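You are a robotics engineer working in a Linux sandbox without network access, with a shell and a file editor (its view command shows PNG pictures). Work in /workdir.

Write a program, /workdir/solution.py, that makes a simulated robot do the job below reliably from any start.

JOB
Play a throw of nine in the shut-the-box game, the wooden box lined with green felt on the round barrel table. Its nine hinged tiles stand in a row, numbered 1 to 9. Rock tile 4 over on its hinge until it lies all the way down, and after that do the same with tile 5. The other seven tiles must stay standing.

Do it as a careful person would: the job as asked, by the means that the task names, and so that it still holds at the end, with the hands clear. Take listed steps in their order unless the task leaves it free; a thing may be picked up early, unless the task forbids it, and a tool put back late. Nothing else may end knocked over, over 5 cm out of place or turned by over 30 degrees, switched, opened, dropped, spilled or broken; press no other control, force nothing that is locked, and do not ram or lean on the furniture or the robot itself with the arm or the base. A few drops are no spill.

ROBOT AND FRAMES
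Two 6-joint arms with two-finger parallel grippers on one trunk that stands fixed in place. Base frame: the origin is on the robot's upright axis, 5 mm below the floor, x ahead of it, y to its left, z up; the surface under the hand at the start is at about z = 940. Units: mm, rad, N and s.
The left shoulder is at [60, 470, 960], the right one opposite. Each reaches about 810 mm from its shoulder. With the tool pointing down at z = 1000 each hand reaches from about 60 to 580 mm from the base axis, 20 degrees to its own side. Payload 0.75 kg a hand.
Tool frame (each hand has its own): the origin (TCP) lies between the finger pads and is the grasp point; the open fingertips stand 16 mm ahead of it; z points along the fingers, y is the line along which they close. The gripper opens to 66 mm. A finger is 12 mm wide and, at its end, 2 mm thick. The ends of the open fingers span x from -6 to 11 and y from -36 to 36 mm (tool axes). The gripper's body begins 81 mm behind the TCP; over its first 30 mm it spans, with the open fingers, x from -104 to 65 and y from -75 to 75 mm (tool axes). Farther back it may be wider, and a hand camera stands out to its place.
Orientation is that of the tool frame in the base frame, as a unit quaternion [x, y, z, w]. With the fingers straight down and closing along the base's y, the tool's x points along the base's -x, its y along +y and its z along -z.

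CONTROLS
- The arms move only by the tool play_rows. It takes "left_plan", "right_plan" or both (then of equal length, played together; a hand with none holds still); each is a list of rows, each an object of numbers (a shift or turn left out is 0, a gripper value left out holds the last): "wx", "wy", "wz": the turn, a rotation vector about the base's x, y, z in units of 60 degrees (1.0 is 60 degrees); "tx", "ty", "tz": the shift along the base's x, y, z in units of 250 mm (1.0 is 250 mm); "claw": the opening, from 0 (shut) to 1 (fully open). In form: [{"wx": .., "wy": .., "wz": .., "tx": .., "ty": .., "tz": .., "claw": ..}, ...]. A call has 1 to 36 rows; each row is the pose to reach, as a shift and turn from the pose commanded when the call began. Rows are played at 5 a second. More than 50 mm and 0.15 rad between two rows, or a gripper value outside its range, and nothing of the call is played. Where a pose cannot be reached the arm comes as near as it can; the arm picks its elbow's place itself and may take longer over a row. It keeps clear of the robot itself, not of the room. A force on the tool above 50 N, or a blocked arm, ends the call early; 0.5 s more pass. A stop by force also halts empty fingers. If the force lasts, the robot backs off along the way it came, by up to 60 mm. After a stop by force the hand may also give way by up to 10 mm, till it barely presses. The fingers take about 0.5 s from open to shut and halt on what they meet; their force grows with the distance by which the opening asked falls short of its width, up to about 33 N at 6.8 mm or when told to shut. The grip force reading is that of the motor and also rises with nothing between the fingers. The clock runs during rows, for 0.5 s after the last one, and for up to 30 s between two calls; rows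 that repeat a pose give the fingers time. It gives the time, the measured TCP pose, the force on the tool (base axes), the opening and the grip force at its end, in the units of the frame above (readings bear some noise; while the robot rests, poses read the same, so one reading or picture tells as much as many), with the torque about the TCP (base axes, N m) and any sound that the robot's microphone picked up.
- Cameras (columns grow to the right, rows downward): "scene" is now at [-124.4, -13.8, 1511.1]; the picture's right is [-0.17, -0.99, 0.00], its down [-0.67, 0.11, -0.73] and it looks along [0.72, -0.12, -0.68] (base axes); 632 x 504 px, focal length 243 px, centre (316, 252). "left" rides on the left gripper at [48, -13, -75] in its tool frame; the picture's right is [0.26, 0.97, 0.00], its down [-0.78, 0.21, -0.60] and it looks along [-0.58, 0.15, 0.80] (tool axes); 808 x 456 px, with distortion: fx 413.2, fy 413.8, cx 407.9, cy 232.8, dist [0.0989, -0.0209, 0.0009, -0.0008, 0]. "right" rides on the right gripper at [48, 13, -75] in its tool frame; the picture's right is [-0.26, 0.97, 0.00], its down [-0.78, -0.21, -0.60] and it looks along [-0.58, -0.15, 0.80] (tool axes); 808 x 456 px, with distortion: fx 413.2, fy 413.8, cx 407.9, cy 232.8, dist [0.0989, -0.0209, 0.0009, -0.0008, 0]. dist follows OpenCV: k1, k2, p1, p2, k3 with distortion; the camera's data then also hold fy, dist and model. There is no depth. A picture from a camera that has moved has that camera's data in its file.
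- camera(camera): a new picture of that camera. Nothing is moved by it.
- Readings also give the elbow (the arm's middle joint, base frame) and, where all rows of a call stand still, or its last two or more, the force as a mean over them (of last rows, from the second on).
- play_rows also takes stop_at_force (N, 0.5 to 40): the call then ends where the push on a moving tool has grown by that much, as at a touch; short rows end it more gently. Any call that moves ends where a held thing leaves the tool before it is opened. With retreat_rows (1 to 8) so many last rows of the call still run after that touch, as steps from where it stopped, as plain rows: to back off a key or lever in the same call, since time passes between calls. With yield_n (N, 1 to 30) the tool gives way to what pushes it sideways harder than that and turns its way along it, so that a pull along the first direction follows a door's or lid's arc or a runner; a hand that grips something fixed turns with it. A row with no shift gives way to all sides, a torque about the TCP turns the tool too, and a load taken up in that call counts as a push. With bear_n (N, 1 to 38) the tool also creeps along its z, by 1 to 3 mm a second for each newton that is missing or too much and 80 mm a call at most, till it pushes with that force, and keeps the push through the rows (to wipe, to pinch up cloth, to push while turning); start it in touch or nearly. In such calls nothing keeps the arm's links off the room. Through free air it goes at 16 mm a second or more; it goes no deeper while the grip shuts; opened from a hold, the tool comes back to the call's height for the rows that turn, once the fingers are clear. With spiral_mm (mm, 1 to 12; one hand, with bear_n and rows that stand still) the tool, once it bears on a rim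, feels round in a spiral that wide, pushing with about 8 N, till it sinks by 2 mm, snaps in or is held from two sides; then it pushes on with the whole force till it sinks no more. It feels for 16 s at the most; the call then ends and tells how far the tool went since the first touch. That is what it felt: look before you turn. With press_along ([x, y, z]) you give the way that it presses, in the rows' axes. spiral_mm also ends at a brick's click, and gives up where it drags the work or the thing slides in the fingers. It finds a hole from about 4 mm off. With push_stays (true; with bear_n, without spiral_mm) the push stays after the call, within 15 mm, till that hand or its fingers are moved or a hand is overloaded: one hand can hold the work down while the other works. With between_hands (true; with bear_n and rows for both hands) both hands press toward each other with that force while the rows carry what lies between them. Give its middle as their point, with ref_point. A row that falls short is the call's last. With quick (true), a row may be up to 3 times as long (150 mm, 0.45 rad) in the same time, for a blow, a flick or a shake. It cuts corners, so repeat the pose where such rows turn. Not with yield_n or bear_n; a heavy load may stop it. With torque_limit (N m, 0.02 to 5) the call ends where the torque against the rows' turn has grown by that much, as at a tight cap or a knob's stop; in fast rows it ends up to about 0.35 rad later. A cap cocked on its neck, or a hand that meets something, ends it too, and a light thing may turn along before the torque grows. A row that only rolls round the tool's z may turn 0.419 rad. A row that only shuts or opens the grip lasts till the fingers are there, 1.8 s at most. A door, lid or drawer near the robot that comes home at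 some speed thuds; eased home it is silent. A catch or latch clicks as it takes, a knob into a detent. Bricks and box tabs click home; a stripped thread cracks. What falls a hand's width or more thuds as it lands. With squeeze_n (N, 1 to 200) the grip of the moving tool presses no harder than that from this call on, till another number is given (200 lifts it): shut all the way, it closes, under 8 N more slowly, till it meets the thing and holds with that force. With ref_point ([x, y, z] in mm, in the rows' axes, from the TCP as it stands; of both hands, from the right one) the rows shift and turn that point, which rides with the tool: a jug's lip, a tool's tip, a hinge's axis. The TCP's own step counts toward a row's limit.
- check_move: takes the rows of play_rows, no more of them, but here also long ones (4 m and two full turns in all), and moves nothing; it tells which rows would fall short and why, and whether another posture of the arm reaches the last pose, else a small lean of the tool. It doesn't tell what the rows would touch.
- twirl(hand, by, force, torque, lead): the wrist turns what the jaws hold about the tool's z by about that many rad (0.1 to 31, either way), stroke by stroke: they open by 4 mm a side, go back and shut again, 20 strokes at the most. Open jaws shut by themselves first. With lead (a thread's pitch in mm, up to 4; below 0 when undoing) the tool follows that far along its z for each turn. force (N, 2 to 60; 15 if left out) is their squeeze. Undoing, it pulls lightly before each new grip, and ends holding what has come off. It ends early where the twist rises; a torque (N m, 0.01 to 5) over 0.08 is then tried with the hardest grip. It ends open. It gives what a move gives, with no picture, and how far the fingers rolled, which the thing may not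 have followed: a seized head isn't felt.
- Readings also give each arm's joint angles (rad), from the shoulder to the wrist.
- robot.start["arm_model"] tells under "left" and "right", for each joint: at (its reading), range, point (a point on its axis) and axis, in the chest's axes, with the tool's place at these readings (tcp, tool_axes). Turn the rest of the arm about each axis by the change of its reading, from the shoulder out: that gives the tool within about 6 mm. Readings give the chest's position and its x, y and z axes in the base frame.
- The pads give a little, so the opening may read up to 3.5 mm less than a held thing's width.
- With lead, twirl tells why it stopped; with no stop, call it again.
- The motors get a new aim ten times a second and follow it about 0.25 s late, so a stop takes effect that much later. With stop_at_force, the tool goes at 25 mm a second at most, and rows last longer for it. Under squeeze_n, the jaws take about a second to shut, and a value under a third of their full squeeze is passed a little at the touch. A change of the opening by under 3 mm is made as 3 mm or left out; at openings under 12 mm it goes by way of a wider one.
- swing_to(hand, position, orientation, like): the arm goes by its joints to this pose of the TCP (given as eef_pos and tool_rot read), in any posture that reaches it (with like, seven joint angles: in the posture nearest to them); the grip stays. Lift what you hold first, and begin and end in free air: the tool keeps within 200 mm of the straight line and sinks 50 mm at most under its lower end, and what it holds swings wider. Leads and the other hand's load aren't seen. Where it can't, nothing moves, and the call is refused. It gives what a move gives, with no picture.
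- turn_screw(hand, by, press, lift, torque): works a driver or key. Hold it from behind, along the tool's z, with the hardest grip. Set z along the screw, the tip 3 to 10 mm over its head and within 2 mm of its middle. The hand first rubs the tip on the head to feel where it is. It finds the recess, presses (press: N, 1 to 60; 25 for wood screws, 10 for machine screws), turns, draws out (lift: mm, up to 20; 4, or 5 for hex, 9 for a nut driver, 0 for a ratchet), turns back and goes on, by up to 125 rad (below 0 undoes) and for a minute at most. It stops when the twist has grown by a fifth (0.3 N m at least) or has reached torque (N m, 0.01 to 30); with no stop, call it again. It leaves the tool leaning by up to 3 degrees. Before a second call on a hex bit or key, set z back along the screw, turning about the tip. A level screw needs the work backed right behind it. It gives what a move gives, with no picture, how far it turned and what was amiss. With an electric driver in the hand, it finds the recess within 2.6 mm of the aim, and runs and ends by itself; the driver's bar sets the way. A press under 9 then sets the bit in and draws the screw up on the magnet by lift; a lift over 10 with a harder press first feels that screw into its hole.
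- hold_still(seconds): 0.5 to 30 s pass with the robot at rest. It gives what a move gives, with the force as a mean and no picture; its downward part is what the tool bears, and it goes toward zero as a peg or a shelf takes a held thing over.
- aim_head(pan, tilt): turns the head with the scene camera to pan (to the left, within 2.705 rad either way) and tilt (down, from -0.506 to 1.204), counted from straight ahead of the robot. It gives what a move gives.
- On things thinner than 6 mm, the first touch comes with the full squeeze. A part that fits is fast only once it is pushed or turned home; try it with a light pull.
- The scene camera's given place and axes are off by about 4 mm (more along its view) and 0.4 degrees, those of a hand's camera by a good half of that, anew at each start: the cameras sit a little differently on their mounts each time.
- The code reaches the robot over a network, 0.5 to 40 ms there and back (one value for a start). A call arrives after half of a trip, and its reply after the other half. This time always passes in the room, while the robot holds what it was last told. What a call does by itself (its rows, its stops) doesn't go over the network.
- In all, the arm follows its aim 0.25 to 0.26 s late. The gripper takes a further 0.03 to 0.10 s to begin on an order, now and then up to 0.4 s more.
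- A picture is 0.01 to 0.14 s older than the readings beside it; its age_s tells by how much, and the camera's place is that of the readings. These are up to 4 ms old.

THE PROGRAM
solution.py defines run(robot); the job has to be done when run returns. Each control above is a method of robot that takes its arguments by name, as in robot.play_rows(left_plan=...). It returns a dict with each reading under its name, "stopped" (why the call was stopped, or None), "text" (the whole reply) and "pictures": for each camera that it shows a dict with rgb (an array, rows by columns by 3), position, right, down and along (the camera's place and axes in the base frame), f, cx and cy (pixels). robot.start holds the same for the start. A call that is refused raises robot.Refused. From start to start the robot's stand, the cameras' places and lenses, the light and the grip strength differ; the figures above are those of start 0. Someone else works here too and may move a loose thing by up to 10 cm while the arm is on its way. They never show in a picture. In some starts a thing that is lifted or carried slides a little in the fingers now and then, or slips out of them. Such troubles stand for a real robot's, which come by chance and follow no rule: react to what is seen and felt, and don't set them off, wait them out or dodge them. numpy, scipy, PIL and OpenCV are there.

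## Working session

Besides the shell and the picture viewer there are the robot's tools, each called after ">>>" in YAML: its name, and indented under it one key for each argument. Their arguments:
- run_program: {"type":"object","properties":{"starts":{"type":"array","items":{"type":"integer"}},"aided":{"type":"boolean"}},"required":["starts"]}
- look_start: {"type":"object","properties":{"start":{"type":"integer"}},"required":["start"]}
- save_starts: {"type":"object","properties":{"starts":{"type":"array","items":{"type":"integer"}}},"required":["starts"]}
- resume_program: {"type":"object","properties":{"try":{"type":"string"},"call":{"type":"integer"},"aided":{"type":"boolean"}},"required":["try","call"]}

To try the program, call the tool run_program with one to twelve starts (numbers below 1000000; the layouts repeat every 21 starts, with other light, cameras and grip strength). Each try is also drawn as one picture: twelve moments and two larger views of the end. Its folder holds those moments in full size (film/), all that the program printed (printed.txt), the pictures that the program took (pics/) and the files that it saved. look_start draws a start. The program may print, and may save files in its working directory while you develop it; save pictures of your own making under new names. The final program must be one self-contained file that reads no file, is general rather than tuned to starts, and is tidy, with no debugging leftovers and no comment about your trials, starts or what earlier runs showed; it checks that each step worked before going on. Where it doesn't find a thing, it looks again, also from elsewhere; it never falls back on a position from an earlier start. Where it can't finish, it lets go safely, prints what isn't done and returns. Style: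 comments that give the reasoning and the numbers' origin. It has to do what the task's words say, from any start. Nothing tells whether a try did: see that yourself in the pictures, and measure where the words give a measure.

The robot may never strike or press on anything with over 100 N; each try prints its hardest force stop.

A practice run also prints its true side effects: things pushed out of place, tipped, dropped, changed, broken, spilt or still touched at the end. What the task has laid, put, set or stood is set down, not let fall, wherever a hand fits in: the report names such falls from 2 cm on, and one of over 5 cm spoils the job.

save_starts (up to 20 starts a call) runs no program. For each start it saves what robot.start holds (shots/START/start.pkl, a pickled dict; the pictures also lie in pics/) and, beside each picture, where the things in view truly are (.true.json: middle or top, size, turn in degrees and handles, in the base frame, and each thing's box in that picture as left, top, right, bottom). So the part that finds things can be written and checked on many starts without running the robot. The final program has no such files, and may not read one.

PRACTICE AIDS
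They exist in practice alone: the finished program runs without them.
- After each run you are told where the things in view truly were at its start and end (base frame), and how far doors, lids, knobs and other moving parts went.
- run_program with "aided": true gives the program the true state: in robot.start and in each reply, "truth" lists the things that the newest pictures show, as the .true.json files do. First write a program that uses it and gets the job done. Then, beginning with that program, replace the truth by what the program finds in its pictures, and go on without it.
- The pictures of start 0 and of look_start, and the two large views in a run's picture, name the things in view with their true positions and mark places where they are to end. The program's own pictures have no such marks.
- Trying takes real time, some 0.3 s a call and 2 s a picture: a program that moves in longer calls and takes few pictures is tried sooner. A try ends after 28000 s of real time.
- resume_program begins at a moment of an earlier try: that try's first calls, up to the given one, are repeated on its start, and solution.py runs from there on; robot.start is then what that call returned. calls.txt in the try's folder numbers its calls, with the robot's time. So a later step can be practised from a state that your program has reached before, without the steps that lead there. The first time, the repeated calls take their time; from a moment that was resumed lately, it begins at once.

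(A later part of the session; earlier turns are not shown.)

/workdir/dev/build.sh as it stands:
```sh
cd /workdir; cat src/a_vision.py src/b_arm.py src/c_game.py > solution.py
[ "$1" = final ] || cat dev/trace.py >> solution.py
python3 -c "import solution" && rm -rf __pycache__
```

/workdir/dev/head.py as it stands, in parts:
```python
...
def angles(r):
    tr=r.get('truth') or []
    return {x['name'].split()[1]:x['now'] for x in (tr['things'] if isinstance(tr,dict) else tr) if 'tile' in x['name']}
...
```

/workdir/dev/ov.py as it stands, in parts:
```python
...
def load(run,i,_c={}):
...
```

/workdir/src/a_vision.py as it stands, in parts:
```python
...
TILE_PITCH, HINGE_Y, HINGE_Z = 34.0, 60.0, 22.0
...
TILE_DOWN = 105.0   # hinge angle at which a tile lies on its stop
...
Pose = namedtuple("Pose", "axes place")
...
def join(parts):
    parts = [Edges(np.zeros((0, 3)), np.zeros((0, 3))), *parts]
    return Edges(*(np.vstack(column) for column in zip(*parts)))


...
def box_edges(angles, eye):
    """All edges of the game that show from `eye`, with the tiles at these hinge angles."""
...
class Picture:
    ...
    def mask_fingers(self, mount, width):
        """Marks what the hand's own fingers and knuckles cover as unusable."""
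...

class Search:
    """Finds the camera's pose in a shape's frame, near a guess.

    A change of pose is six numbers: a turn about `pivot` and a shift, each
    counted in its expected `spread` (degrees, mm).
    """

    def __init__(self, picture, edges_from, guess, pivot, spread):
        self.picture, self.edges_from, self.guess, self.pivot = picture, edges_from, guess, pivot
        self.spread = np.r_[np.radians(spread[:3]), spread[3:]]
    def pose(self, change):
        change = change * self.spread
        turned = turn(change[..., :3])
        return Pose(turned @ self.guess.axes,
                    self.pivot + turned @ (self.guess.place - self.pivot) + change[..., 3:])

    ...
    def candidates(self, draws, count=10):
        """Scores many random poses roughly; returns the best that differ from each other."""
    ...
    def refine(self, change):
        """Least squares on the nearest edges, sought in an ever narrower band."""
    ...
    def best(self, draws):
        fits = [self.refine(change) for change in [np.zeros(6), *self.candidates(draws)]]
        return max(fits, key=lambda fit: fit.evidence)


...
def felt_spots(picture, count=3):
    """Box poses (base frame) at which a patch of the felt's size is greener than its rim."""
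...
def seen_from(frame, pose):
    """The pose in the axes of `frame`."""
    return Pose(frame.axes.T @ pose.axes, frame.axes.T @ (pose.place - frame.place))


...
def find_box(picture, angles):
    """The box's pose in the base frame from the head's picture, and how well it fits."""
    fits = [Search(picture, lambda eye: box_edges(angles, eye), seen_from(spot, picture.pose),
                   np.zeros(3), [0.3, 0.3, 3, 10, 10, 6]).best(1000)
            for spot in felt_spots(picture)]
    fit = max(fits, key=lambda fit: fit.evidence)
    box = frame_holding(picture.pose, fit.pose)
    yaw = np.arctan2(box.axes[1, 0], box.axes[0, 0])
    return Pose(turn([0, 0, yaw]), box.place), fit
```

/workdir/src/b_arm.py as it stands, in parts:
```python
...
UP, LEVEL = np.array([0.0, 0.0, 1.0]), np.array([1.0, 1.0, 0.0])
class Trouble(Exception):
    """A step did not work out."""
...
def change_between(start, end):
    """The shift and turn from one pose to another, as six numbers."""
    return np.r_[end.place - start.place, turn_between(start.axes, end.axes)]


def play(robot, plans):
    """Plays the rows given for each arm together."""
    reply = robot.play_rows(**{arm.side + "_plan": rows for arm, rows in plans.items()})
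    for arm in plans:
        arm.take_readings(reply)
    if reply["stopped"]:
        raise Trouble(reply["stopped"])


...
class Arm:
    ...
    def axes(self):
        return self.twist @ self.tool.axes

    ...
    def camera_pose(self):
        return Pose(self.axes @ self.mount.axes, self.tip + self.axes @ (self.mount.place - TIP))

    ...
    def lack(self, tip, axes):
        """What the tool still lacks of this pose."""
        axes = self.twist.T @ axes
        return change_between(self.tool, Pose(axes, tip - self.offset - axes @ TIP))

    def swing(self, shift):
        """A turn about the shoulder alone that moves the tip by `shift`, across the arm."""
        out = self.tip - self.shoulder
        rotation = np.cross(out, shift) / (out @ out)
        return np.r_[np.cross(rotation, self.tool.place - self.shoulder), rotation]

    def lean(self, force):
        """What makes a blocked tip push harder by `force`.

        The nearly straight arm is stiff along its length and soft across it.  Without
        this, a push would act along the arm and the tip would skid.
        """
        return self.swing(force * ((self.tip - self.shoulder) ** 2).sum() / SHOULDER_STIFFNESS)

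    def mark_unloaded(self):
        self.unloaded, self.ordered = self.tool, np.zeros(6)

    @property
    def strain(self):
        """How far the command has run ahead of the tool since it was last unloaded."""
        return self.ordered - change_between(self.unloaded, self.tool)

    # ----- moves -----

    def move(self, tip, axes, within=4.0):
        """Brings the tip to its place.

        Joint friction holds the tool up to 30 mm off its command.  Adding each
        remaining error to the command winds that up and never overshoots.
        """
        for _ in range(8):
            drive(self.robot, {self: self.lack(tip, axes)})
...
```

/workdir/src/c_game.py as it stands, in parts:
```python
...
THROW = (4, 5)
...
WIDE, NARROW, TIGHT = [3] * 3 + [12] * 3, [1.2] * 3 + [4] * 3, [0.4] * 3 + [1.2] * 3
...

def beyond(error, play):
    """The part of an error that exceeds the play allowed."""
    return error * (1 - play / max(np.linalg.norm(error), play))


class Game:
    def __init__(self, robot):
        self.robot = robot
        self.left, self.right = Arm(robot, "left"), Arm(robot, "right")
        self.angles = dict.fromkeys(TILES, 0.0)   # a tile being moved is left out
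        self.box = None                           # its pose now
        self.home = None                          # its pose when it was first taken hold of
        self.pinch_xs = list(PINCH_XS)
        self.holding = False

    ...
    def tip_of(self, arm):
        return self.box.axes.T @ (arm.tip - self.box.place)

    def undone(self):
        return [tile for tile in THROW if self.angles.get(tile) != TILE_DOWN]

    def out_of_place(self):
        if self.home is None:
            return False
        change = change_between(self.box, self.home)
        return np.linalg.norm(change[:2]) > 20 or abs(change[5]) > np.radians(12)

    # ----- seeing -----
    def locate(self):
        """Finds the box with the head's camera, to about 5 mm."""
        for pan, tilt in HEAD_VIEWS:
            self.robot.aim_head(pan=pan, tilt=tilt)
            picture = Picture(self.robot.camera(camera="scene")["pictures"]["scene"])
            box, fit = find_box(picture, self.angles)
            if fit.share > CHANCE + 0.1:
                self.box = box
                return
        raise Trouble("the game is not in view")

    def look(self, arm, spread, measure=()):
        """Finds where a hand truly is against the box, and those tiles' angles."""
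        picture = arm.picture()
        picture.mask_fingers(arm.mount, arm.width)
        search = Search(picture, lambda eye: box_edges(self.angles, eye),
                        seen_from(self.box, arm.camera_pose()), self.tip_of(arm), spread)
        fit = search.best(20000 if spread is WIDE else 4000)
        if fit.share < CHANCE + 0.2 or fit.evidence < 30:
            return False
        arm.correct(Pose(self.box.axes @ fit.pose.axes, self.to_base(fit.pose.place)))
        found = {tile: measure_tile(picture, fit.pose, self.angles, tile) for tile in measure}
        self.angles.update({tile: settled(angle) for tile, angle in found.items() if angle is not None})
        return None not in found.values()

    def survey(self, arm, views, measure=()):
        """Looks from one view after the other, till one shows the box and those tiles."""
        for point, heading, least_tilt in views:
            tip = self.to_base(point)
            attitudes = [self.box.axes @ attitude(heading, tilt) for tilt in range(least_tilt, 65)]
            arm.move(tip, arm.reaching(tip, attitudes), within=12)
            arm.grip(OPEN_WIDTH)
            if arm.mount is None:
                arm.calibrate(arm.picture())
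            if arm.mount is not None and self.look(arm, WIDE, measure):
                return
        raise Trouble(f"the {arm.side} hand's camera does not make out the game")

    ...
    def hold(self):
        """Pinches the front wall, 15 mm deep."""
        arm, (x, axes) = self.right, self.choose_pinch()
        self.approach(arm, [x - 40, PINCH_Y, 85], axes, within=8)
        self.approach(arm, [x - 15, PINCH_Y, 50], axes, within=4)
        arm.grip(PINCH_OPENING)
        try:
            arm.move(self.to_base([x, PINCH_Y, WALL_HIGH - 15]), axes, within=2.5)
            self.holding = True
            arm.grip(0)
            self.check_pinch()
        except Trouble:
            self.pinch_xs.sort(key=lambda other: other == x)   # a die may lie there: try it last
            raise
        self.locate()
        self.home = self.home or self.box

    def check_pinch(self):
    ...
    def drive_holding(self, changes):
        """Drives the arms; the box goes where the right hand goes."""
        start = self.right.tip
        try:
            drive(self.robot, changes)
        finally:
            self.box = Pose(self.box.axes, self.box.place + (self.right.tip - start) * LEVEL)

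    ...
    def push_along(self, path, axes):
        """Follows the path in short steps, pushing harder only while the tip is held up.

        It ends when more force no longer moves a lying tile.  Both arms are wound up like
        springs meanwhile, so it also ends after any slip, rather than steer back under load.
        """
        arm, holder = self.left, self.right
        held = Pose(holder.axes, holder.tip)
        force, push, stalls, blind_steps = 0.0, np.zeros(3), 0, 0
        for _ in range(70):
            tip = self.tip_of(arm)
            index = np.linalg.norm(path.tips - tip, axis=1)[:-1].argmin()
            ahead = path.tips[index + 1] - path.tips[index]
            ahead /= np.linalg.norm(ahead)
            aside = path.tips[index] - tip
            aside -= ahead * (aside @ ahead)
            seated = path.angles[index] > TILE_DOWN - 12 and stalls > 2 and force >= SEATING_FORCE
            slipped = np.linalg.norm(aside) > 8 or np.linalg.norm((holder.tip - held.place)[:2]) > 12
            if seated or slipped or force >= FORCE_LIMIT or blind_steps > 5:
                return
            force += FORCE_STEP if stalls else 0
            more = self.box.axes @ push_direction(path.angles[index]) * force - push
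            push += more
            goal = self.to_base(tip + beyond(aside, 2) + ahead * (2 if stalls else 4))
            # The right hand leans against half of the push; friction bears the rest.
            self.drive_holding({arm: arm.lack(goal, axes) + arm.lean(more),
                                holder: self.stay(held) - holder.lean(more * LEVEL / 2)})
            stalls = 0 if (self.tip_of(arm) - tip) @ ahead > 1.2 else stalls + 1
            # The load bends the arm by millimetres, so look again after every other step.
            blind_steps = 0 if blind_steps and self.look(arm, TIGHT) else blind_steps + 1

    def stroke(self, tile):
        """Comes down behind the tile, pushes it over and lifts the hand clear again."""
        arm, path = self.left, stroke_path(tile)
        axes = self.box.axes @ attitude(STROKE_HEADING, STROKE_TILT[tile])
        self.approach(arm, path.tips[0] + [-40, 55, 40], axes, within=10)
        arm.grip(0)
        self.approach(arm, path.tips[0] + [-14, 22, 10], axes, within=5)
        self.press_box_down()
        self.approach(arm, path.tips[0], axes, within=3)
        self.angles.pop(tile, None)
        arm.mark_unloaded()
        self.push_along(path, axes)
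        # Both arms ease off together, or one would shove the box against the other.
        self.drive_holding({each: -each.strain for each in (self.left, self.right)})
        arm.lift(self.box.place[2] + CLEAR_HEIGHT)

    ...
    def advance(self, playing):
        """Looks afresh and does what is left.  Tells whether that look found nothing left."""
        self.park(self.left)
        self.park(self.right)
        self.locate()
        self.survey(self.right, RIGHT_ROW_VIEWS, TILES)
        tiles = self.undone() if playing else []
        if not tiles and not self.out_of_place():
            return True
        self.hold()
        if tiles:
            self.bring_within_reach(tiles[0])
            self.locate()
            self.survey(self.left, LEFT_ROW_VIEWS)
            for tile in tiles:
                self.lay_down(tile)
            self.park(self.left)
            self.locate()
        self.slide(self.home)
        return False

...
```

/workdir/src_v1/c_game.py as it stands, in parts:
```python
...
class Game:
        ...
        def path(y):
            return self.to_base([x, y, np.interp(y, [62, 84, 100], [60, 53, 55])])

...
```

```bash
cd /workdir; cat > dev/across.py <<'E'
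import sys,re,glob,numpy as np
for pat in sys.argv[1:]:
  for d in sorted(glob.glob('/workdir/runs/'+pat+'*')):
    L=open(d+'/trace.txt').read().splitlines()
    prev=None;out=[]
    for l in L:
        m=re.search(r'tip\[([^\]]*)\]',l); b=re.search(r'\}\((\S+) (\S+) \S+ y(\S+)\)',l)
        if l.startswith('== stroke'):
            tile=int(l.split()[-1])
        if l.startswith('==') and out:
            print(d[-11:],' '.join(out[:-1][1::2])); out=[]
        if not m or not b: continue
        y=np.radians(float(b[3]));R=np.array([[np.cos(y),-np.sin(y)],[np.sin(y),np.cos(y)]])
        t=np.array([float(x) for x in m[1].split()]); p=R@t[:2]+[float(b[1]),float(b[2])]
        if '| r' in l:
            if not out: p0=prev; tot=np.zeros(2)
            tot=tot+[float(x) for x in re.search(r'd\[([^\]]*)\]',l)[1].split()[:2]]
            r=p-[60,470]; r/=np.linalg.norm(r); a=np.array([r[1],-r[0]])
            ang=re.search(r'%d: ([0-9.]+)'%tile,l)
            out.append('%.0f:%.0f/%+.0f'%(float(ang[1]) if ang else 0,(tot-(p-p0))@a,t[0]-{4:-33,5:-2}[tile]))
        if re.search(r'^\s+\d+ l |^LOOK \d+ l',l): prev=p
E
python3 dev/across.py 014 015
```

```text
/014_start0 0:-1/-2 0:-1/-2 0:7/-1 11:9/-0 17:13/+2 28:15/+2 41:12/-0 55:11/-2 64:7/-2 70:14/+3 80:15/+3 92:11/+0 105:8/+1 105:7/+0 105:4/+0 105:2/+1
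/014_start0 0:-1/-0 0:-1/-0 4:6/+1 7:14/+2 14:17/+3 29:16/+2 43:15/+1 54:14/+0 66:19/+3 70:19/-2 88:17/-2 100:10/-1 104:3/-2 105:-3/-2 105:-10/-2 105:-14/-3
/014_start0 105:-1/-0 105:-2/-1 105:-2/-1 105:-1/-0 105:-2/-1 105:-1/-1 105:-2/+1 105:-0/+3
/014_start0 105:-0/-0 105:-1/-1 105:-0/+0 105:-1/-1 105:-1/-1 105:1/-0 105:1/+0 105:-0/+0
/014_start0 105:-0/-0 105:-0/-1 105:-1/-1 105:-1/-1 105:-1/-0 105:-2/-1 105:-2/-0 105:-1/+0
/014_start0 105:0/+1 105:-1/+0 105:-3/-1 105:-3/-0 105:-1/-1 105:-2/+0 105:0/+1 105:-8/-1 105:-5/+1 105:-6/-1
/014_start0 105:1/+1 105:-0/-0 105:-1/-2 105:-1/-2 105:-0/-1 105:-0/-2 105:0/+2 105:1/+1 105:-0/-2 105:-1/-1 105:-3/+1 105:-1/+1 105:-2/+1 105:-3/+0 105:-4/+1 105:-5/+1
014_start16 0:-0/-2 0:2/-2 0:10/-1 0:20/-1 3:29/-2 12:30/-0 19:32/+2 26:38/+4 42:32/-2 62:23/-2 72:20/-1 82:17/-0 96:14/+3 105:11/+2 105:9/+1 105:8/+1
014_start16 0:1/-1 0:1/-1 0:13/-1 0:22/-2 1:32/-0 9:35/-1 15:38/+2 17:46/+3 23:54/+3 50:41/-7 71:19/-5 80:18/+1 90:11/+2 101:10/+3 105:8/+3 105:9/+3
/014_start5 0:0/-0 0:1/-0 5:4/+0 13:5/+1 21:8/+3 30:12/+2 42:10/-0 58:4/-3 64:14/+4 71:15/+2 78:15/+1 95:14/+0 105:12/-1 105:8/-2 105:10/-0 105:11/+0 105:11/+1
/014_start5 105:2/-0 105:1/-1 105:0/-1 105:1/-0 105:2/-1 105:2/-1 105:1/-1 105:2/-0 105:1/-1 105:2/-1 105:2/+1 105:4/+2 105:5/+2 105:6/+2 105:8/+2 105:8/+2
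/014_start5 105:1/-0 105:1/-1 105:0/-1 105:0/-1 105:-1/-2 105:-1/-2 105:-1/-2 105:3/+2 105:6/+1 105:8/+2 105:8/+2 105:10/+2 105:11/+2 105:9/+2 105:13/+2
/014_start5 0:3/-0 0:2/-1 2:10/-0 14:6/-2 18:13/+1 33:13/-2 47:10/-1 65:-0/-3
/014_start5 68:-0/-1 68:-0/-2 68:-1/-2 68:-1/-0 68:-4/-0 68:-4/+1 68:-4/+0 68:-5/-1 69:1/+3 79:3/+2 90:2/+2 101:1/+2 105:1/+2 105:3/+2 105:4/+3 105:4/+3 105:6/+3
/014_start7 0:-0/-2 2:2/-2 7:6/+0 15:8/+1 25:10/+1 36:11/+2 45:12/+1 58:12/-1 64:10/-1 75:7/-1 86:6/-1 105:3/+0 105:1/-1 105:-0/-1 105:-2/-1 105:-3/-1
/014_start7 0:-0/-1 0:3/-1 6:7/+2 13:9/+3 24:9/+2 35:8/+0 44:9/-1 54:9/-0 61:10/-0 71:7/-2 105:7/+1 105:3/-2 105:1/-2 105:0/-2 105:-2/-1
/014_start7 105:0/-1 105:1/-2 105:1/-2 105:4/+1 105:2/+0 105:3/+1 105:3/+1 105:2/-0 105:4/+0 105:3/-2 105:4/-0 105:1/-0 105:-2/-0 105:-4/+0 105:-7/-1 105:-9/-0
/015_start0 0:-0/+1 0:1/+2 2:9/+2 10:11/+2 15:18/+3 29:17/+0 42:15/-0 51:17/+1 64:16/+2 71:16/+1 79:14/+2 88:12/+0 105:6/-1 105:3/-1 105:-1/-1
/015_start0 0:-0/-0 0:0/-0 2:4/+0 10:7/+4 12:18/+5 26:17/-4 40:14/-1 51:14/-0 62:13/+0 69:11/+0 80:11/+0 90:11/+1 103:8/+0 105:8/+0 105:5/+0 105:2/+1
015_start13 0:1/+0 0:2/+2 5:9/+2 14:8/+2 25:10/+2 37:10/+0 50:8/+0 60:10/+2 69:9/+0 79:8/+1 89:8/+1 97:6/+0 105:2/-1 105:2/-1 105:-0/-1 105:-3/+0
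015_start13 0:-0/+1 0:-0/-1 0:10/+2 8:14/+3 13:21/+2 27:20/+0 40:18/+1 53:18/+1 61:18/+1 70:17/+1 82:15/+2 96:10/+0 105:5/+1 105:4/+1
015_start14 0:1/+1 0:2/+1 7:5/+1 14:9/+4 16:20/+4 28:22/-3 45:18/-4 61:10/-4 70:10/-1 79:10/+1 90:8/+1 98:8/+2 105:6/+3 105:8/+2 105:9/+2
015_start14 0:0/+2 0:1/-0 5:3/-1 10:10/+3 16:18/+2 27:21/+3 43:15/-2 56:14/-2 68:12/-2 75:13/-0 88:11/+0 94:8/+1 101:6/+0 105:6/+0 105:4/-1 105:2/-0
015_start18 0:0/+0 0:1/+0 0:10/+1 0:19/+0 1:30/+0 13:31/-0 23:31/-0 38:30/+1 45:35/+4 51:39/+3 59:44/+3 72:38/-0 77:39/+2 88:31/+1 95:27/-0 105:20/+1 105:17/+1
015_start18 0:-1/+0 0:0/+1 0:8/+2 0:20/+1 2:31/+1 10:31/+1 19:32/+1 33:31/+1 42:35/+5 48:39/+4 50:51/+4 53:59/+4 58:67/+4 69:67/+2 77:71/+4 87:75/+4
/015_start5 0:0/+2 0:0/+1 5:5/+1 13:6/+2 21:9/+4 30:13/+3 44:11/-2 57:10/-2 66:9/-0 74:10/+0 84:9/+1 91:8/+1 102:5/-1 105:4/-1 105:4/-1 105:4/-1
/015_start5 0:1/+1 0:1/+0 4:5/+2 11:6/+2 18:12/+4 23:18/+4 42:12/-2 54:11/-2 62:12/-2 71:12/-1 82:13/-0 100:11/+0 105:9/-0 105:9/-0 105:8/-0
/015_start7 0:1/+1 0:1/+1 7:3/+1 15:7/+3 24:11/+1 39:9/-2 52:7/-2 59:8/-0 67:9/+0 76:9/+1 88:9/+1 95:7/+1 105:5/+1 105:5/+1 105:4/+1
/015_start7 0:3/+2 0:3/+1 6:6/+2 14:10/+3 22:11/+1 37:10/-0 48:9/-2 54:13/-1 68:13/-1 78:12/-1 93:12/-1 102:10/-1 105:9/-1 105:7/+0 105:5/-1
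```

```bash
cd /workdir; cat dev/ov.py; ls dev; ls runs | wc -l; ls runs/015_start0 runs/015_start0/pics | head -30
```

```text
import sys,glob,pickle,json
import numpy as np, cv2
exec(open('/workdir/src/a_vision.py').read())
def load(run,i,_c={}):
    if run not in _c: _c[run]=pickle.load(open(f'/workdir/runs/{run}/log.pkl','rb'))
    e=_c[run][i]
    if (run,'idx') not in _c:
        _c[run,'idx']=[(f,np.array(json.load(open(f[:-4]+'.json'))['position'])) for f in sorted(glob.glob(f'/workdir/runs/{run}/pics/*.png'))]
    f=min(_c[run,'idx'],key=lambda x:np.linalg.norm(x[1]-e['shot']['position']))[0]
    rgb=cv2.imread(f)[...,::-1]
    p=Picture(dict(e['shot'],rgb=rgb)); p.mask_fingers(Pose(*e['mount']),e['width'])
    return e,p
def draw(p,pose,angles):
    im=np.clip(np.exp(p.shade)-20,0,255).astype(np.uint8)[...,::-1].copy()
    ed=box_edges(angles,pose.place); px=p.project(ed.points,pose); *_,w,v=p.match(ed,pose,1.5)
    for q,a,b in zip(px,w,v):
        if b: cv2.circle(im,tuple(np.rint(q).astype(int)),1,(0,255,0) if a>.4 else (0,0,255),-1)
    return im
if __name__=='__main__':
    ims=[]
    for a in sys.argv[1:]:
        run,i=a.split(':'); e,p=load(run,int(i)); ims.append(draw(p,Pose(*e['fit']),e['angles']))
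    if len(ims)%2: ims.append(ims[0]*0)
    cv2.imwrite('/workdir/dev/ov.png',np.vstack([np.hstack(ims[k:k+2]) for k in range(0,len(ims),2)]))
across.py
build.sh
clear.py
clear2.py
clear3.py
clear4.py
e1.py
e2.py
e3.py
e4.py
e5.py
e6.py
fr.py
head.py
ident.py
kin.py
mont.py
ov.png
ov.py
reach.py
show.sh
sum.py
t_dims.py
t_fing.py
t_fing2.py
t_mask.py
t_old.py
t_one.py
t_scene.py
t_survey.py
t_track.py
t_track2.py
t_track3.py
t_view.py
tr.py
trace.py
vis0.py
zoom.py
28
runs/015_start0:
calls.txt
film
film.png
log.pkl
pics
printed.txt
solution.py
trace.txt

runs/015_start0/pics:
000_left.json
000_left.png
000_right.json
000_right.png
000_scene.json
000_scene.png
005_scene.json
005_scene.png
007_right.json
007_right.png
010_right.json
010_right.png
012_right.json
012_right.png
020_scene.json
020_scene.png
034_scene.json
034_scene.png
036_left.json
```

```bash
cd /workdir; cat > dev/t_alias.py <<'E'
import sys,time; sys.path.insert(0,'/workdir/dev')
from ov import *
from multiprocessing import Pool
cv2.setNumThreads(1)
SP=eval(sys.argv[1])
def job(a):
    run,i=a; e,p=load(run,i); g=Pose(*e['guess']); f=Pose(*e['fit']); out=[]
    # tip displacement of the fit
    tipfit=f.place+f.axes@g.axes.T@(e['tip']-g.place)
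    for dx in (-38,-26,26,38):
        s=np.array([tipfit[0]-e['tip'][0]+dx,0,0])
        fit=Search(p,lambda eye: box_edges(e['angles'],eye),Pose(g.axes,g.place+s),e['tip']+s,SP).best(20000)
        out.append('%4.0f(%3.0f %.2f)'%((fit.pose.place-f.place)[0],fit.evidence,fit.share))
    return run,i,e['side'],'%.0f %.2f'%(e['ev'],e['share']),*out
jobs=[]
for d in sorted(glob.glob('/workdir/runs/01[45]*')):
    run=d.split('/')[-1]; L=pickle.load(open(d+'/log.pkl','rb'))
    W=[i for i,e in enumerate(L) if e['spread'][0]==3]
    jobs+=[(run,i) for i in W[:2]]
with Pool(2) as P:
    for r in P.imap(job,jobs): print(*r,flush=True)
E
time OMP_NUM_THREADS=1 python3 dev/t_alias.py "[3,3,3,12,12,12]"
```

```text
014_start0 0 right 301 0.77   -0(289 0.77)   -0(294 0.77)    0(294 0.77)   34(270 0.72)
014_start0 3 left 241 0.64  -32(191 0.57)   -3(198 0.59)    0(236 0.64)   -1(213 0.62)
014_start16 0 right 300 0.79  -34(241 0.68)    0(292 0.78)   -0(297 0.79)    0(290 0.79)
014_start16 3 left 252 0.69   -1(226 0.66)   -0(248 0.69)    0(249 0.69)   34(225 0.66)
014_start5 0 right 301 0.78   -0(288 0.78)   -0(294 0.78)    0(294 0.78)    0(288 0.78)
014_start5 3 left 233 0.63  -35(158 0.52)   -5(203 0.59)    0(224 0.62)    1(176 0.55)
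014_start7 0 right 309 0.80   -0(293 0.80)  -34(248 0.71)    0(300 0.80)    0(290 0.80)
014_start7 3 left 262 0.68  -32(214 0.62)   -0(239 0.65)    1(253 0.67)   -1(250 0.68)
015_start0 0 right 301 0.77   -0(291 0.77)    0(272 0.73)    0(295 0.76)   34(271 0.72)
015_start0 3 left 275 0.68    0(249 0.66)    0(252 0.66)    1(237 0.63)    1(250 0.66)
015_start13 0 right 276 0.77   -0(268 0.77)   -0(274 0.77)   -0(276 0.77)    0(268 0.77)
015_start13 3 left 242 0.68   -3(217 0.65)   -0(242 0.69)    0(240 0.69)    0(229 0.67)
015_start14 0 right 326 0.80   -0(315 0.79)   -0(321 0.79)    0(321 0.80)    0(316 0.80)
015_start14 3 left 269 0.68   -0(262 0.68)   -0(268 0.68)    2(253 0.66)    0(262 0.68)
015_start18 0 right 297 0.76  -34(263 0.70)   -1(270 0.71)    0(295 0.76)   35(268 0.73)
015_start18 3 left 269 0.67  -34(228 0.63)  -34(228 0.63)   -0(261 0.66)   -0(256 0.66)
015_start5 0 right 293 0.77   -0(287 0.78)   -0(292 0.77)    0(293 0.78)    0(287 0.78)
015_start5 3 left 247 0.65   -1(237 0.65)   -0(252 0.67)   -0(250 0.66)   -0(239 0.66)
015_start7 0 right 305 0.81   -0(293 0.80)   -0(300 0.81)    0(300 0.81)    0(295 0.81)
015_start7 3 left 297 0.73  -34(250 0.68)   -0(279 0.71)   -0(293 0.73)    0(284 0.72)
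real	0m50.967s
user	1m39.494s
sys	0m0.473s
```

```bash
cd /workdir; cat > dev/t_alias.py <<'E'
import sys,time; sys.path.insert(0,'/workdir/dev')
from ov import *
from multiprocessing import Pool
cv2.setNumThreads(1)
SP=[3,3,3,12,12,12]; NA=[1.2]*3+[4]*3
def job(a):
    run,i,k=a; e,p=load(run,i); g=Pose(*e['guess']); f=Pose(*e['fit']); out=[]
    tipfit=f.place+f.axes@g.axes.T@(e['tip']-g.place); E=lambda eye: box_edges(e['angles'],eye)
    for dx in ((-38,30) if k<2 else (3,)):
        s=np.array([tipfit[0]-e['tip'][0]+dx,0,0])
        fit=Search(p,E,Pose(g.axes,g.place+s),e['tip']+s,SP).best(20000)
        fits=sorted([Search(p,E,Pose(fit.pose.axes,fit.pose.place+[34*k,0,0]),e['tip']+s,NA).best(4000) for k in (-1,0,1)],key=lambda f:-f.evidence)
        fit=fits[0]
        out.append('%4.0f(%3.0f m%.0f)'%((fit.pose.place-f.place)[0],fit.evidence,fit.evidence-fits[1].evidence))
    return run,i,e['side'][0],'%.0f'%(e['ev']),*out
jobs=[]
for d in sorted(glob.glob('/workdir/runs/01[45]*')):
    run=d.split('/')[-1]; L=pickle.load(open(d+'/log.pkl','rb'))
    W=[i for i,e in enumerate(L) if e['spread'][0]==3]
    jobs+=[(run,i,k) for k,i in enumerate(W[:5])]
with Pool(2) as P:
    last=None
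    for r in P.imap(job,jobs):
        if r[0]!=last: print('\n'+r[0],end=' '); last=r[0]
        print('|',*r[2:],end=' ',flush=True)
E
time OMP_NUM_THREADS=1 python3 dev/t_alias.py
```

```text
014_start0 | r 301    0(300 m31)   -0(300 m30) | l 241    1(241 m42)    0(242 m30) | l 194   -0(188 m40) | r 257    0(256 m87) | l 231   -0(236 m102) 
014_start16 | r 300    0(301 m60)    0(300 m35) | l 252    0(257 m31)    0(252 m23) | l 191   -0(192 m44) | l 190    0(191 m65) | r 304    0(305 m104) 
014_start5 | r 301   -0(299 m32)   -0(299 m34) | l 233    0(229 m56)    0(230 m39) | r 265   -0(264 m63) | l 229    0(225 m89) | r 271   -0(270 m66) 
014_start7 | r 309    0(311 m33)   -0(311 m34) | l 262    1(266 m50)    0(264 m28) | l 174   -0(177 m40) | r 284    0(281 m95) | l 240   -1(240 m96) 
015_start0 | r 301    0(302 m29)    0(302 m27) | l 275    0(262 m35)    0(276 m46) | l 236   -0(235 m52) | l 214    0(218 m59) | r 296    0(297 m98) 
015_start13 | r 276   -0(281 m32)   -0(281 m33) | l 242   -0(248 m51)    0(247 m46) | l 246    0(247 m59) | l 217   -0(222 m57) | r 270    0(269 m89) 
015_start14 | r 326    0(327 m39)    0(326 m37) | l 269   -0(275 m53)   -0(275 m50) | l 224   -0(226 m55) | l 200    0(202 m59) | r 329    0(332 m106) 
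015_start18 | r 297    0(300 m36)    0(300 m20) | l 269    0(275 m45)    0(278 m36) | l 241    0(240 m53) | r 252   -1(266 m78) | r 270   -0(298 m99) 
015_start5 | r 293    0(298 m33)    0(298 m34) | l 247   -0(259 m53)   -0(253 m50) | l 234    0(235 m59) | l 219   -0(220 m55) | r 291   -0(294 m85) 
015_start7 | r 305    0(314 m35)    0(315 m32) | l 297   -0(298 m45)   -0(291 m33) | l 254    0(253 m55) | l 222   -0(224 m53) | r 300    0(308 m102) 
real	1m43.126s
user	3m21.218s
sys	0m0.762s
```

```bash
cd /workdir; for d in runs/01[45]*; do echo $d $(grep FIND $d/trace.txt | head -2 | sed -E 's/FIND//; s/\{.*\}//') $(grep -m1 "LOOK 0" $d/trace.txt | grep -o "doff[^]]*"); done
```

```text
runs/014_start0 [ 602.1 -135. 938.1] -5.5 ev79 sh0.61 (594 -132 955 y-5) [ 601.6 -135.1 938.4] -5.5 ev63 sh0.54 (594 -132 955 y-5) doff[10.8 -4.1 -4.6
runs/014_start16 [ 619.1 -109.5 939.1] -1.1 ev81 sh0.62 (619 -110 955 y-1) [ 619.2 -108.8 939.2] -1.0 ev67 sh0.57 (619 -110 955 y-1) doff[2.8 -3.1 -3.2
runs/014_start5 [506.3 -46.4 939.8] -3.6 ev77 sh0.54 (523 -54 945 y-4) [506.6 -47.4 939.3] -3.6 ev66 sh0.50 (523 -55 945 y-4) doff[-19.8 4.4 5.5
runs/014_start7 [638.6 -40.7 938.5] 3.7 ev78 sh0.62 (632 -42 958 y4) [638.4 -40. 938.9] 3.9 ev65 sh0.56 (632 -40 958 y4) doff[9.3 5.1 -5.2
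runs/015_start0 [ 600.7 -135. 938.2] -5.2 ev78 sh0.61 (594 -132 955 y-5) [ 600.6 -136.3 938.7] -5.5 ev65 sh0.55 (594 -132 955 y-5) doff[9.1 -5.1 -4.5
runs/015_start13 [ 565.4 -118. 937.2] -5.5 ev52 sh0.47 (590 -113 941 y-6) [ 564.7 -117.3 937.9] -6.9 ev51 sh0.46 (591 -109 941 y-6) doff[-25.7 -5.4 11.9
runs/015_start14 [557.1 -2.3 937.3] 4.7 ev79 sh0.58 (554 -2 943 y5) [556.2 -4.5 938.5] 4.3 ev67 sh0.53 (554 -3 943 y5) doff[5.7 -11.4 2.5
runs/015_start18 [ 577.9 -117.4 937.7] -5.7 ev84 sh0.61 (556 -119 959 y-6) [ 576.6 -118.6 938.2] -6.2 ev73 sh0.57 (556 -119 959 y-6) doff[20.4 3.8 -7.4
runs/015_start5 [506.2 -46.6 939.9] -3.8 ev76 sh0.54 (523 -54 945 y-4) [506.5 -48. 939.2] -3.7 ev65 sh0.50 (523 -56 945 y-4) doff[-20.0 4.5 5.4
runs/015_start7 [638.7 -40.7 938.4] 3.5 ev76 sh0.61 (632 -42 958 y4) [638.2 -40.4 938.8] 4.0 ev62 sh0.55 (632 -41 958 y4) doff[9.2 5.6 -5.2
```

```bash
cd /workdir; mkdir -p src_v3; cp src/*.py src_v3/; python3 - <<'E'
import re
p='src/c_game.py'; s=open(p).read()
def rep(a,b):
    global s
    assert s.count(a)==1,(s.count(a),a)
    s=s.replace(a,b)
rep('''"""Finds the box with the head's camera, to about 5 mm."""''',
    '''"""Finds the box with the head's camera: to 25 mm along its view, 10 mm across it."""''')
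rep('''    def look(self, arm, spread, measure=()):
        """Finds where a hand truly is against the box, and those tiles' angles."""
        picture = arm.picture()
        picture.mask_fingers(arm.mount, arm.width)
        search = Search(picture, lambda eye: box_edges(self.angles, eye),
                        seen_from(self.box, arm.camera_pose()), self.tip_of(arm), spread)
        fit = search.best(20000 if spread is WIDE else 4000)
''','''    def look(self, arm, spread, measure=(), counting=False):
        """Finds where a hand truly is against the box, and those tiles' angles."""
        picture = arm.picture()
        picture.mask_fingers(arm.mount, arm.width)

        def search(guess, spread):
            return Search(picture, lambda eye: box_edges(self.angles, eye), guess,
                          self.tip_of(arm), spread).best(20000 if spread is WIDE else 4000)

        fit = search(seen_from(self.box, arm.camera_pose()), spread)
        if counting:
            # One tile looks like the next.  The row's ends and gaps tell which fit is right.
            fit = best_of(search(Pose(fit.pose.axes, fit.pose.place + [shift, 0, 0]), NARROW)
                          for shift in (-TILE_PITCH, 0, TILE_PITCH))
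''')
rep("self.look(arm, WIDE, measure):","self.look(arm, WIDE, measure, counting=True):")
rep('''        self.locate()
        self.home = self.home or self.box
''','''        expected = self.box
        self.locate()
        if apart(self.box, expected):
            raise Trouble("the game has been moved")
        self.home = self.home or self.box
''')
rep('''        if self.home is None:
            return False
        change = change_between(self.box, self.home)
        return np.linalg.norm(change[:2]) > 20 or abs(change[5]) > np.radians(12)
''','''        return self.home is not None and apart(self.box, self.home)
''')
rep('''def beyond(error, play):
    """The part of an error that exceeds the play allowed."""
    return error * (1 - play / max(np.linalg.norm(error), play))
''','''def apart(first, second):
    """Whether two poses of the box differ by over two fifths of the 5 cm or 30 degrees allowed."""
    change = change_between(first, second)
    return np.linalg.norm(change[:2]) > 20 or abs(change[5]) > np.radians(12)
''')
rep('''        self.box = None                           # its pose now
''','''        # A stroke that feels the tile's stop settles the matter; two that don't will also do.
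        self.strokes_due = dict.fromkeys(THROW, 2)
        self.box = None                           # its pose now
''')
rep('''        return [tile for tile in THROW if self.angles.get(tile) != TILE_DOWN]''',
    '''        return [tile for tile in THROW
                if self.angles.get(tile) != TILE_DOWN or self.strokes_due[tile] > 0]''')
rep('''        It ends when more force no longer moves a lying tile.  Both arms are wound up like
        springs meanwhile, so it also ends after any slip, rather than steer back under load.
''','''        Tells whether it ended with a lying tile that more force no longer moves.  Both arms
        are wound up like springs, so it also ends after a slip, rather than steer under load.
''')
rep('''blind_steps > 5:
                return
''','''blind_steps > 5:
                return seated
''')
rep('''            self.drive_holding({arm: arm.lack(goal, axes) + arm.lean(more),
''','''            self.drive_holding({arm: arm.lack(goal, axes) + arm.lean(more) - arm.overwound(push),
''')
rep('''            push += more
''','')
rep('''            stalls = 0 if (self''','''            push += more
            stalls = 0 if (self''')
rep('''else blind_steps + 1
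''','''else blind_steps + 1
        return False
''')
rep('''        self.push_along(path, axes)
''','''        self.strokes_due[tile] -= 2 if self.push_along(path, axes) else 1
''')
rep('''        if tiles:
            self.bring''','''        if tiles:
            # Most of the right hand's correction is the head's error, which both hands share.
            self.left.offset = self.right.offset
            self.bring''')
open(p,'w').write(s)

p='src/b_arm.py'; s=open(p).read()
rep('''def play(robot, plans):''','''def beyond(error, play):
    """The part of an error that exceeds the play allowed."""
    return error * (1 - play / max(np.linalg.norm(error), play))


def play(robot, plans):''')
s=s.replace("def beyond(error, play):","def beyond(error, allowed):").replace("exceeds the play allowed","exceeds the size allowed").replace("(1 - play / max(np.linalg.norm(error), play))","(1 - allowed / max(np.linalg.norm(error), allowed))")
rep('''    # ----- moves -----
''','''    def overwound(self, force):
        """The sideways strain beyond what this force needs, and 12 mm for steering.

        A tip that sticks lets it build up, and would spring that far when it slips.
        """
        across = np.cross(UP, self.tip - self.shoulder)
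        surplus = (self.strain - self.lean(force))[:3] @ across * across / (across @ across)
        return self.swing(beyond(surplus, 12))

    # ----- moves -----
''')
open(p,'w').write(s)

p='src/a_vision.py'; s=open(p).read()
rep('''        fits = [self.refine(change) for change in [np.zeros(6), *self.candidates(draws)]]
        return max(fits, key=lambda fit: fit.evidence)
''','''        return best_of(self.refine(change) for change in [np.zeros(6), *self.candidates(draws)])
''')
rep('''    fits = [Search(picture, lambda eye: box_edges(angles, eye), seen_from(spot, picture.pose),
                   np.zeros(3), [0.3, 0.3, 3, 10, 10, 6]).best(1000)
            for spot in felt_spots(picture)]
    fit = max(fits, key=lambda fit: fit.evidence)
''','''    fit = best_of(Search(picture, lambda eye: box_edges(angles, eye), seen_from(spot, picture.pose),
                         np.zeros(3), [0.3, 0.3, 3, 10, 10, 6]).best(1000)
                  for spot in felt_spots(picture))
''')
rep('''class Search:
''','''def best_of(fits):
    return max(fits, key=lambda fit: fit.evidence)


class Search:
''')
s='''"""Plays a throw of nine in shut-the-box: lays down tile 4, then tile 5.

The hinges are stiffer than the box's hold on the table, so one hand alone would
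push the game away.  The right hand therefore pinches the front wall and presses
the box down, while the left hand's shut fingers rock each tile over from behind.
Where the tiles are beyond the left arm's reach, the right hand slides the box
closer first, and back to its place afterwards.

The head's camera finds the box.  The hands' cameras, matched to the box's edges,
tell where the fingers truly are and at what angle each tile stands.
"""
'''+s
open(p,'w').write(s)
E
sh dev/build.sh; rm -f trace.txt; grep -n "def push_along" -A40 solution.py
```

```text
854:    def push_along(self, path, axes):
855-        """Follows the path in short steps, pushing harder only while the tip is held up.
856-
857-        Tells whether it ended with a lying tile that more force no longer moves.  Both arms
858-        are wound up like springs, so it also ends after a slip, rather than steer under load.
859-        """
860-        arm, holder = self.left, self.right
861-        held = Pose(holder.axes, holder.tip)
862-        force, push, stalls, blind_steps = 0.0, np.zeros(3), 0, 0
863-        for _ in range(70):
864-            tip = self.tip_of(arm)
865-            index = np.linalg.norm(path.tips - tip, axis=1)[:-1].argmin()
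866-            ahead = path.tips[index + 1] - path.tips[index]
867-            ahead /= np.linalg.norm(ahead)
868-            aside = path.tips[index] - tip
869-            aside -= ahead * (aside @ ahead)
870-            seated = path.angles[index] > TILE_DOWN - 12 and stalls > 2 and force >= SEATING_FORCE
871-            slipped = np.linalg.norm(aside) > 8 or np.linalg.norm((holder.tip - held.place)[:2]) > 12
872-            if seated or slipped or force >= FORCE_LIMIT or blind_steps > 5:
873-                return seated
874-            force += FORCE_STEP if stalls else 0
875-            more = self.box.axes @ push_direction(path.angles[index]) * force - push
876-            goal = self.to_base(tip + beyond(aside, 2) + ahead * (2 if stalls else 4))
877-            # The right hand leans against half of the push; friction bears the rest.
878-            self.drive_holding({arm: arm.lack(goal, axes) + arm.lean(more) - arm.overwound(push),
879-                                holder: self.stay(held) - holder.lean(more * LEVEL / 2)})
880-            push += more
881-            stalls = 0 if (self.tip_of(arm) - tip) @ ahead > 1.2 else stalls + 1
882-            # The load bends the arm by millimetres, so look again after every other step.
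883-            blind_steps = 0 if blind_steps and self.look(arm, TIGHT) else blind_steps + 1
884-        return False
885-
886-    def stroke(self, tile):
887-        """Comes down behind the tile, pushes it over and lifts the hand clear again."""
888-        arm, path = self.left, stroke_path(tile)
889-        axes = self.box.axes @ attitude(STROKE_HEADING, STROKE_TILT[tile])
890-        self.approach(arm, path.tips[0] + [-40, 55, 40], axes, within=10)
891-        arm.grip(0)
892-        self.approach(arm, path.tips[0] + [-14, 22, 10], axes, within=5)
893-        self.press_box_down()
894-        self.approach(arm, path.tips[0], axes, within=3)
```

>>> run_program:
  starts: [18,16,6,15]
  aided: true

```text
start 18: the program ran to its end; ended at 287 s after 246 calls; force stops 0; side effects: none; picture: runs/016_start18/film.png
truly, at the start (base frame, mm): number four tile middle [529.0, -49.0, 985.0], turned to -0.0 degrees (shut 0.0, open 105.0); number five tile middle [563.0, -52.0, 985.0], turned to -0.0 degrees (shut 0.0, open 105.0); number one tile middle [427.0, -39.0, 985.0], turned to -0.0 degrees (shut 0.0, open 105.0); number two tile middle [461.0, -42.0, 985.0], turned to -0.0 degrees (shut 0.0, open 105.0); cork coaster middle [398.0, 218.0, 945.0], turned 174.0 degrees; die middle [512.0, -165.0, 960.0], turned -161.0 degrees; number three tile middle [495.0, -45.0, 985.0], turned to -0.0 degrees (shut 0.0, open 105.0); dice game middle [556.0, -119.0, 959.0], turned -6.0 degrees; die middle [603.0, -154.0, 960.0], turned -121.0 degrees; number six tile middle [597.0, -55.0, 985.0], turned to -0.0 degrees (shut 0.0, open 105.0); number seven tile middle [631.0, -59.0, 985.0], turned to -0.0 degrees (shut 0.0, open 105.0);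 number eight tile middle [664.0, -62.0, 985.0], turned to -0.0 degrees (shut 0.0, open 105.0); table menu middle [642.0, 245.0, 1022.0], turned -156.0 degrees; number nine tile middle [698.0, -65.0, 985.0], turned to -0.0 degrees (shut 0.0, open 105.0)
truly, at the end (base frame, mm): number four tile middle [526.0, -79.0, 967.0], turned to 105.0 degrees (shut 0.0, open 105.0); number five tile middle [560.0, -82.0, 967.0], turned to 105.0 degrees (shut 0.0, open 105.0); cork coaster middle [398.0, 218.0, 945.0], turned 174.0 degrees; die middle [512.0, -167.0, 960.0], turned -160.0 degrees; number one tile middle [427.0, -42.0, 985.0], turned to -0.0 degrees (shut 0.0, open 105.0); number two tile middle [461.0, -45.0, 985.0], turned to -0.0 degrees (shut 0.0, open 105.0)
truly, parts that move: number four tile turns from 0 (shut) to 105 (open) degrees: -0 at the start, -0 to 105 on the way, 105 at the end; number five tile turns from 0 (shut) to 105 (open) degrees: -0 at the start, -0 to 105 on the way, 105 at the end; number one tile turns from 0 (shut) to 105 (open) degrees: -0 at the start, -0 to -0 on the way, -0 at the end; number two tile turns from 0 (shut) to 105 (open) degrees: -0 at the start, -0 to -0 on the way, -0 at the end; number three tile turns from 0 (shut) to 105 (open) degrees: -0 at the start, -0 to -0 on the way, -0 at the end; number six tile turns from 0 (shut) to 105 (open) degrees: -0 at the start, -0 to -0 on the way, -0 at the end; number seven tile turns from 0 (shut) to 105 (open) degrees: -0 at the start, -0 to -0 on the way, -0 at the end; number eight tile turns from 0 (shut) to 105 (open) degrees: -0 at the start, -0 to -0 on the way, -0 at the end
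Done: tiles 4 and 5 lie down and the others stand.

start 16: the program ran to its end; ended at 226 s after 193 calls; force stops 0; side effects: none; picture: runs/016_start16/film.png
truly, at the start (base frame, mm): number four tile middle [586.0, -42.0, 982.0], turned to -0.0 degrees (shut 0.0, open 105.0); number five tile middle [620.0, -43.0, 982.0], turned to -0.0 degrees (shut 0.0, open 105.0); number one tile middle [484.0, -40.0, 982.0], turned to -0.0 degrees (shut 0.0, open 105.0); cork coaster middle [436.0, 214.0, 941.0], turned 179.0 degrees; number two tile middle [518.0, -41.0, 982.0], turned to -0.0 degrees (shut 0.0, open 105.0); number three tile middle [552.0, -42.0, 982.0], turned to -0.0 degrees (shut 0.0, open 105.0); die middle [577.0, -159.0, 956.0], turned -156.0 degrees; dice game middle [619.0, -110.0, 955.0], turned -1.0 degrees; number six tile middle [654.0, -44.0, 982.0], turned to -0.0 degrees (shut 0.0, open 105.0); die middle [668.0, -142.0, 956.0], turned -116.0 degrees; number seven tile middle [688.0, -45.0, 982.0], turned to -0.0 degrees (shut 0.0, open 105.0)
truly, at the end (base frame, mm): number four tile middle [586.0, -66.0, 964.0], turned to 105.0 degrees (shut 0.0, open 105.0); number five tile middle [620.0, -67.0, 964.0], turned to 105.0 degrees (shut 0.0, open 105.0); cork coaster middle [436.0, 214.0, 941.0], turned 179.0 degrees; die middle [580.0, -156.0, 956.0], turned -156.0 degrees; number one tile middle [485.0, -37.0, 982.0], turned to -0.0 degrees (shut 0.0, open 105.0)
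truly, parts that move: number four tile turns from 0 (shut) to 105 (open) degrees: -0 at the start, -0 to 105 on the way, 105 at the end; number five tile turns from 0 (shut) to 105 (open) degrees: -0 at the start, -0 to 105 on the way, 105 at the end; number one tile turns from 0 (shut) to 105 (open) degrees: -0 at the start, -0 to -0 on the way, -0 at the end; number two tile turns from 0 (shut) to 105 (open) degrees: -0 at the start, -0 to -0 on the way, -0 at the end; number three tile turns from 0 (shut) to 105 (open) degrees: -0 at the start, -0 to -0 on the way, -0 at the end; number six tile turns from 0 (shut) to 105 (open) degrees: -0 at the start, -0 to -0 on the way, -0 at the end; number seven tile turns from 0 (shut) to 105 (open) degrees: -0 at the start, -0 to -0 on the way, -0 at the end; number eight tile turns from 0 (shut) to 105 (open) degrees: -0 at the start, -0 to -0 on the way, -0 at the end
Done: tiles 4 and 5 lie down and the others stand.

start 6: the program ran to its end; ended at 459 s after 401 calls; force stops 1, the hardest at 50 N; side effects: none; picture: runs/016_start6/film.png
truly, at the start (base frame, mm): number four tile middle [551.0, -55.0, 982.0], turned to -0.0 degrees (shut 0.0, open 105.0); number five tile middle [585.0, -58.0, 982.0], turned to -0.0 degrees (shut 0.0, open 105.0); cork coaster middle [411.0, 206.0, 941.0], turned 176.0 degrees; number one tile middle [450.0, -49.0, 982.0], turned to -0.0 degrees (shut 0.0, open 105.0); number two tile middle [483.0, -51.0, 982.0], turned to -0.0 degrees (shut 0.0, open 105.0); number three tile middle [517.0, -53.0, 982.0], turned to -0.0 degrees (shut 0.0, open 105.0); die middle [538.0, -172.0, 956.0], turned -159.0 degrees; dice game middle [581.0, -125.0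, 955.0], turned -4.0 degrees; number six tile middle [619.0, -60.0, 982.0], turned to -0.0 degrees (shut 0.0, open 105.0); die middle [629.0, -158.0, 956.0], turned -119.0 degrees; number seven tile middle [653.0, -62.0, 982.0], turned to -0.0 degrees (shut 0.0, open 105.0); table menu middle [654.0, 242.0, 1018.0], turned -154.0 degrees
truly, at the end (base frame, mm): number four tile middle [551.0, -83.0, 964.0], turned to 105.0 degrees (shut 0.0, open 105.0); number five tile middle [585.0, -85.0, 964.0], turned to 105.0 degrees (shut 0.0, open 105.0); cork coaster middle [411.0, 206.0, 941.0], turned 176.0 degrees; die middle [542.0, -172.0, 956.0], turned -158.0 degrees; number one tile middle [450.0, -51.0, 982.0], turned to -0.0 degrees (shut 0.0, open 105.0); number two tile middle [484.0, -52.0, 982.0], turned to -0.0 degrees (shut 0.0, open 105.0); number three tile middle [518.0, -54.0, 982.0], turned to -0.0 degrees (shut 0.0, open 105.0); table menu middle [654.0, 242.0, 1018.0], turned -154.0 degrees
truly, parts that move: number four tile turns from 0 (shut) to 105 (open) degrees: -0 at the start, -0 to 105 on the way, 105 at the end; number five tile turns from 0 (shut) to 105 (open) degrees: -0 at the start, -0 to 105 on the way, 105 at the end; number one tile turns from 0 (shut) to 105 (open) degrees: -0 at the start, -0 to -0 on the way, -0 at the end; number two tile turns from 0 (shut) to 105 (open) degrees: -0 at the start, -0 to -0 on the way, -0 at the end; number three tile turns from 0 (shut) to 105 (open) degrees: -0 at the start, -0 to -0 on the way, -0 at the end; number six tile turns from 0 (shut) to 105 (open) degrees: -0 at the start, -0 to -0 on the way, -0 at the end; number seven tile turns from 0 (shut) to 105 (open) degrees: -0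 at the start, -0 to -0 on the way, -0 at the end; number eight tile turns from 0 (shut) to 105 (open) degrees: -0 at the start, -0 to -0 on the way, -0 at the end
Starting over: stopped in row 2 (left hand): the force on the tool passed its limit at 50 N (the readings are from after the stop); the commanded pose is now the measured one
Done: tiles 4 and 5 lie down and the others stand.

start 15: the program ran to its end; ended at 265 s after 230 calls; force stops 0; side effects: none; picture: runs/016_start15/film.png
truly, at the start (base frame, mm): number four tile middle [582.0, 2.0, 976.0], turned to -0.0 degrees (shut 0.0, open 105.0); number five tile middle [616.0, 4.0, 976.0], turned to -0.0 degrees (shut 0.0, open 105.0); number one tile middle [480.0, -4.0, 976.0], turned to -0.0 degrees (shut 0.0, open 105.0); cork coaster middle [411.0, 245.0, 936.0], turned -177.0 degrees; number two tile middle [514.0, -2.0, 976.0], turned to -0.0 degrees (shut 0.0, open 105.0); number three tile middle [548.0, 0.0, 976.0], turned to -0.0 degrees (shut 0.0, open 105.0); die middle [583.0, -115.0, 951.0], turned -152.0 degrees; dice game middle [620.0, -63.0, 950.0], turned 3.0 degrees; number six tile middle [650.0, 6.0, 976.0], turned to -0.0 degrees (shut 0.0, open 105.0)
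truly, at the end (base frame, mm): number four tile middle [586.0, -27.0, 958.0], turned to 105.0 degrees (shut 0.0, open 105.0); number five tile middle [620.0, -25.0, 958.0], turned to 105.0 degrees (shut 0.0, open 105.0); cork coaster middle [411.0, 245.0, 936.0], turned -177.0 degrees; table menu middle [648.0, 309.0, 1013.0], turned -147.0 degrees
truly, parts that move: number four tile turns from 0 (shut) to 105 (open) degrees: -0 at the start, -0 to 105 on the way, 105 at the end; number five tile turns from 0 (shut) to 105 (open) degrees: -0 at the start, -0 to 105 on the way, 105 at the end; number one tile turns from 0 (shut) to 105 (open) degrees: -0 at the start, -0 to -0 on the way, -0 at the end; number two tile turns from 0 (shut) to 105 (open) degrees: -0 at the start, -0 to -0 on the way, -0 at the end; number three tile turns from 0 (shut) to 105 (open) degrees: -0 at the start, -0 to -0 on the way, -0 at the end; number six tile turns from 0 (shut) to 105 (open) degrees: -0 at the start, -0 to -0 on the way, -0 at the end; number seven tile turns from 0 (shut) to 105 (open) degrees: -0 at the start, -0 to -0 on the way, -0 at the end; number eight tile turns from 0 (shut) to 105 (open) degrees: -0 at the start, -0 to -0 on the way, -0 at the end
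Done: tiles 4 and 5 lie down and the others stand.
```

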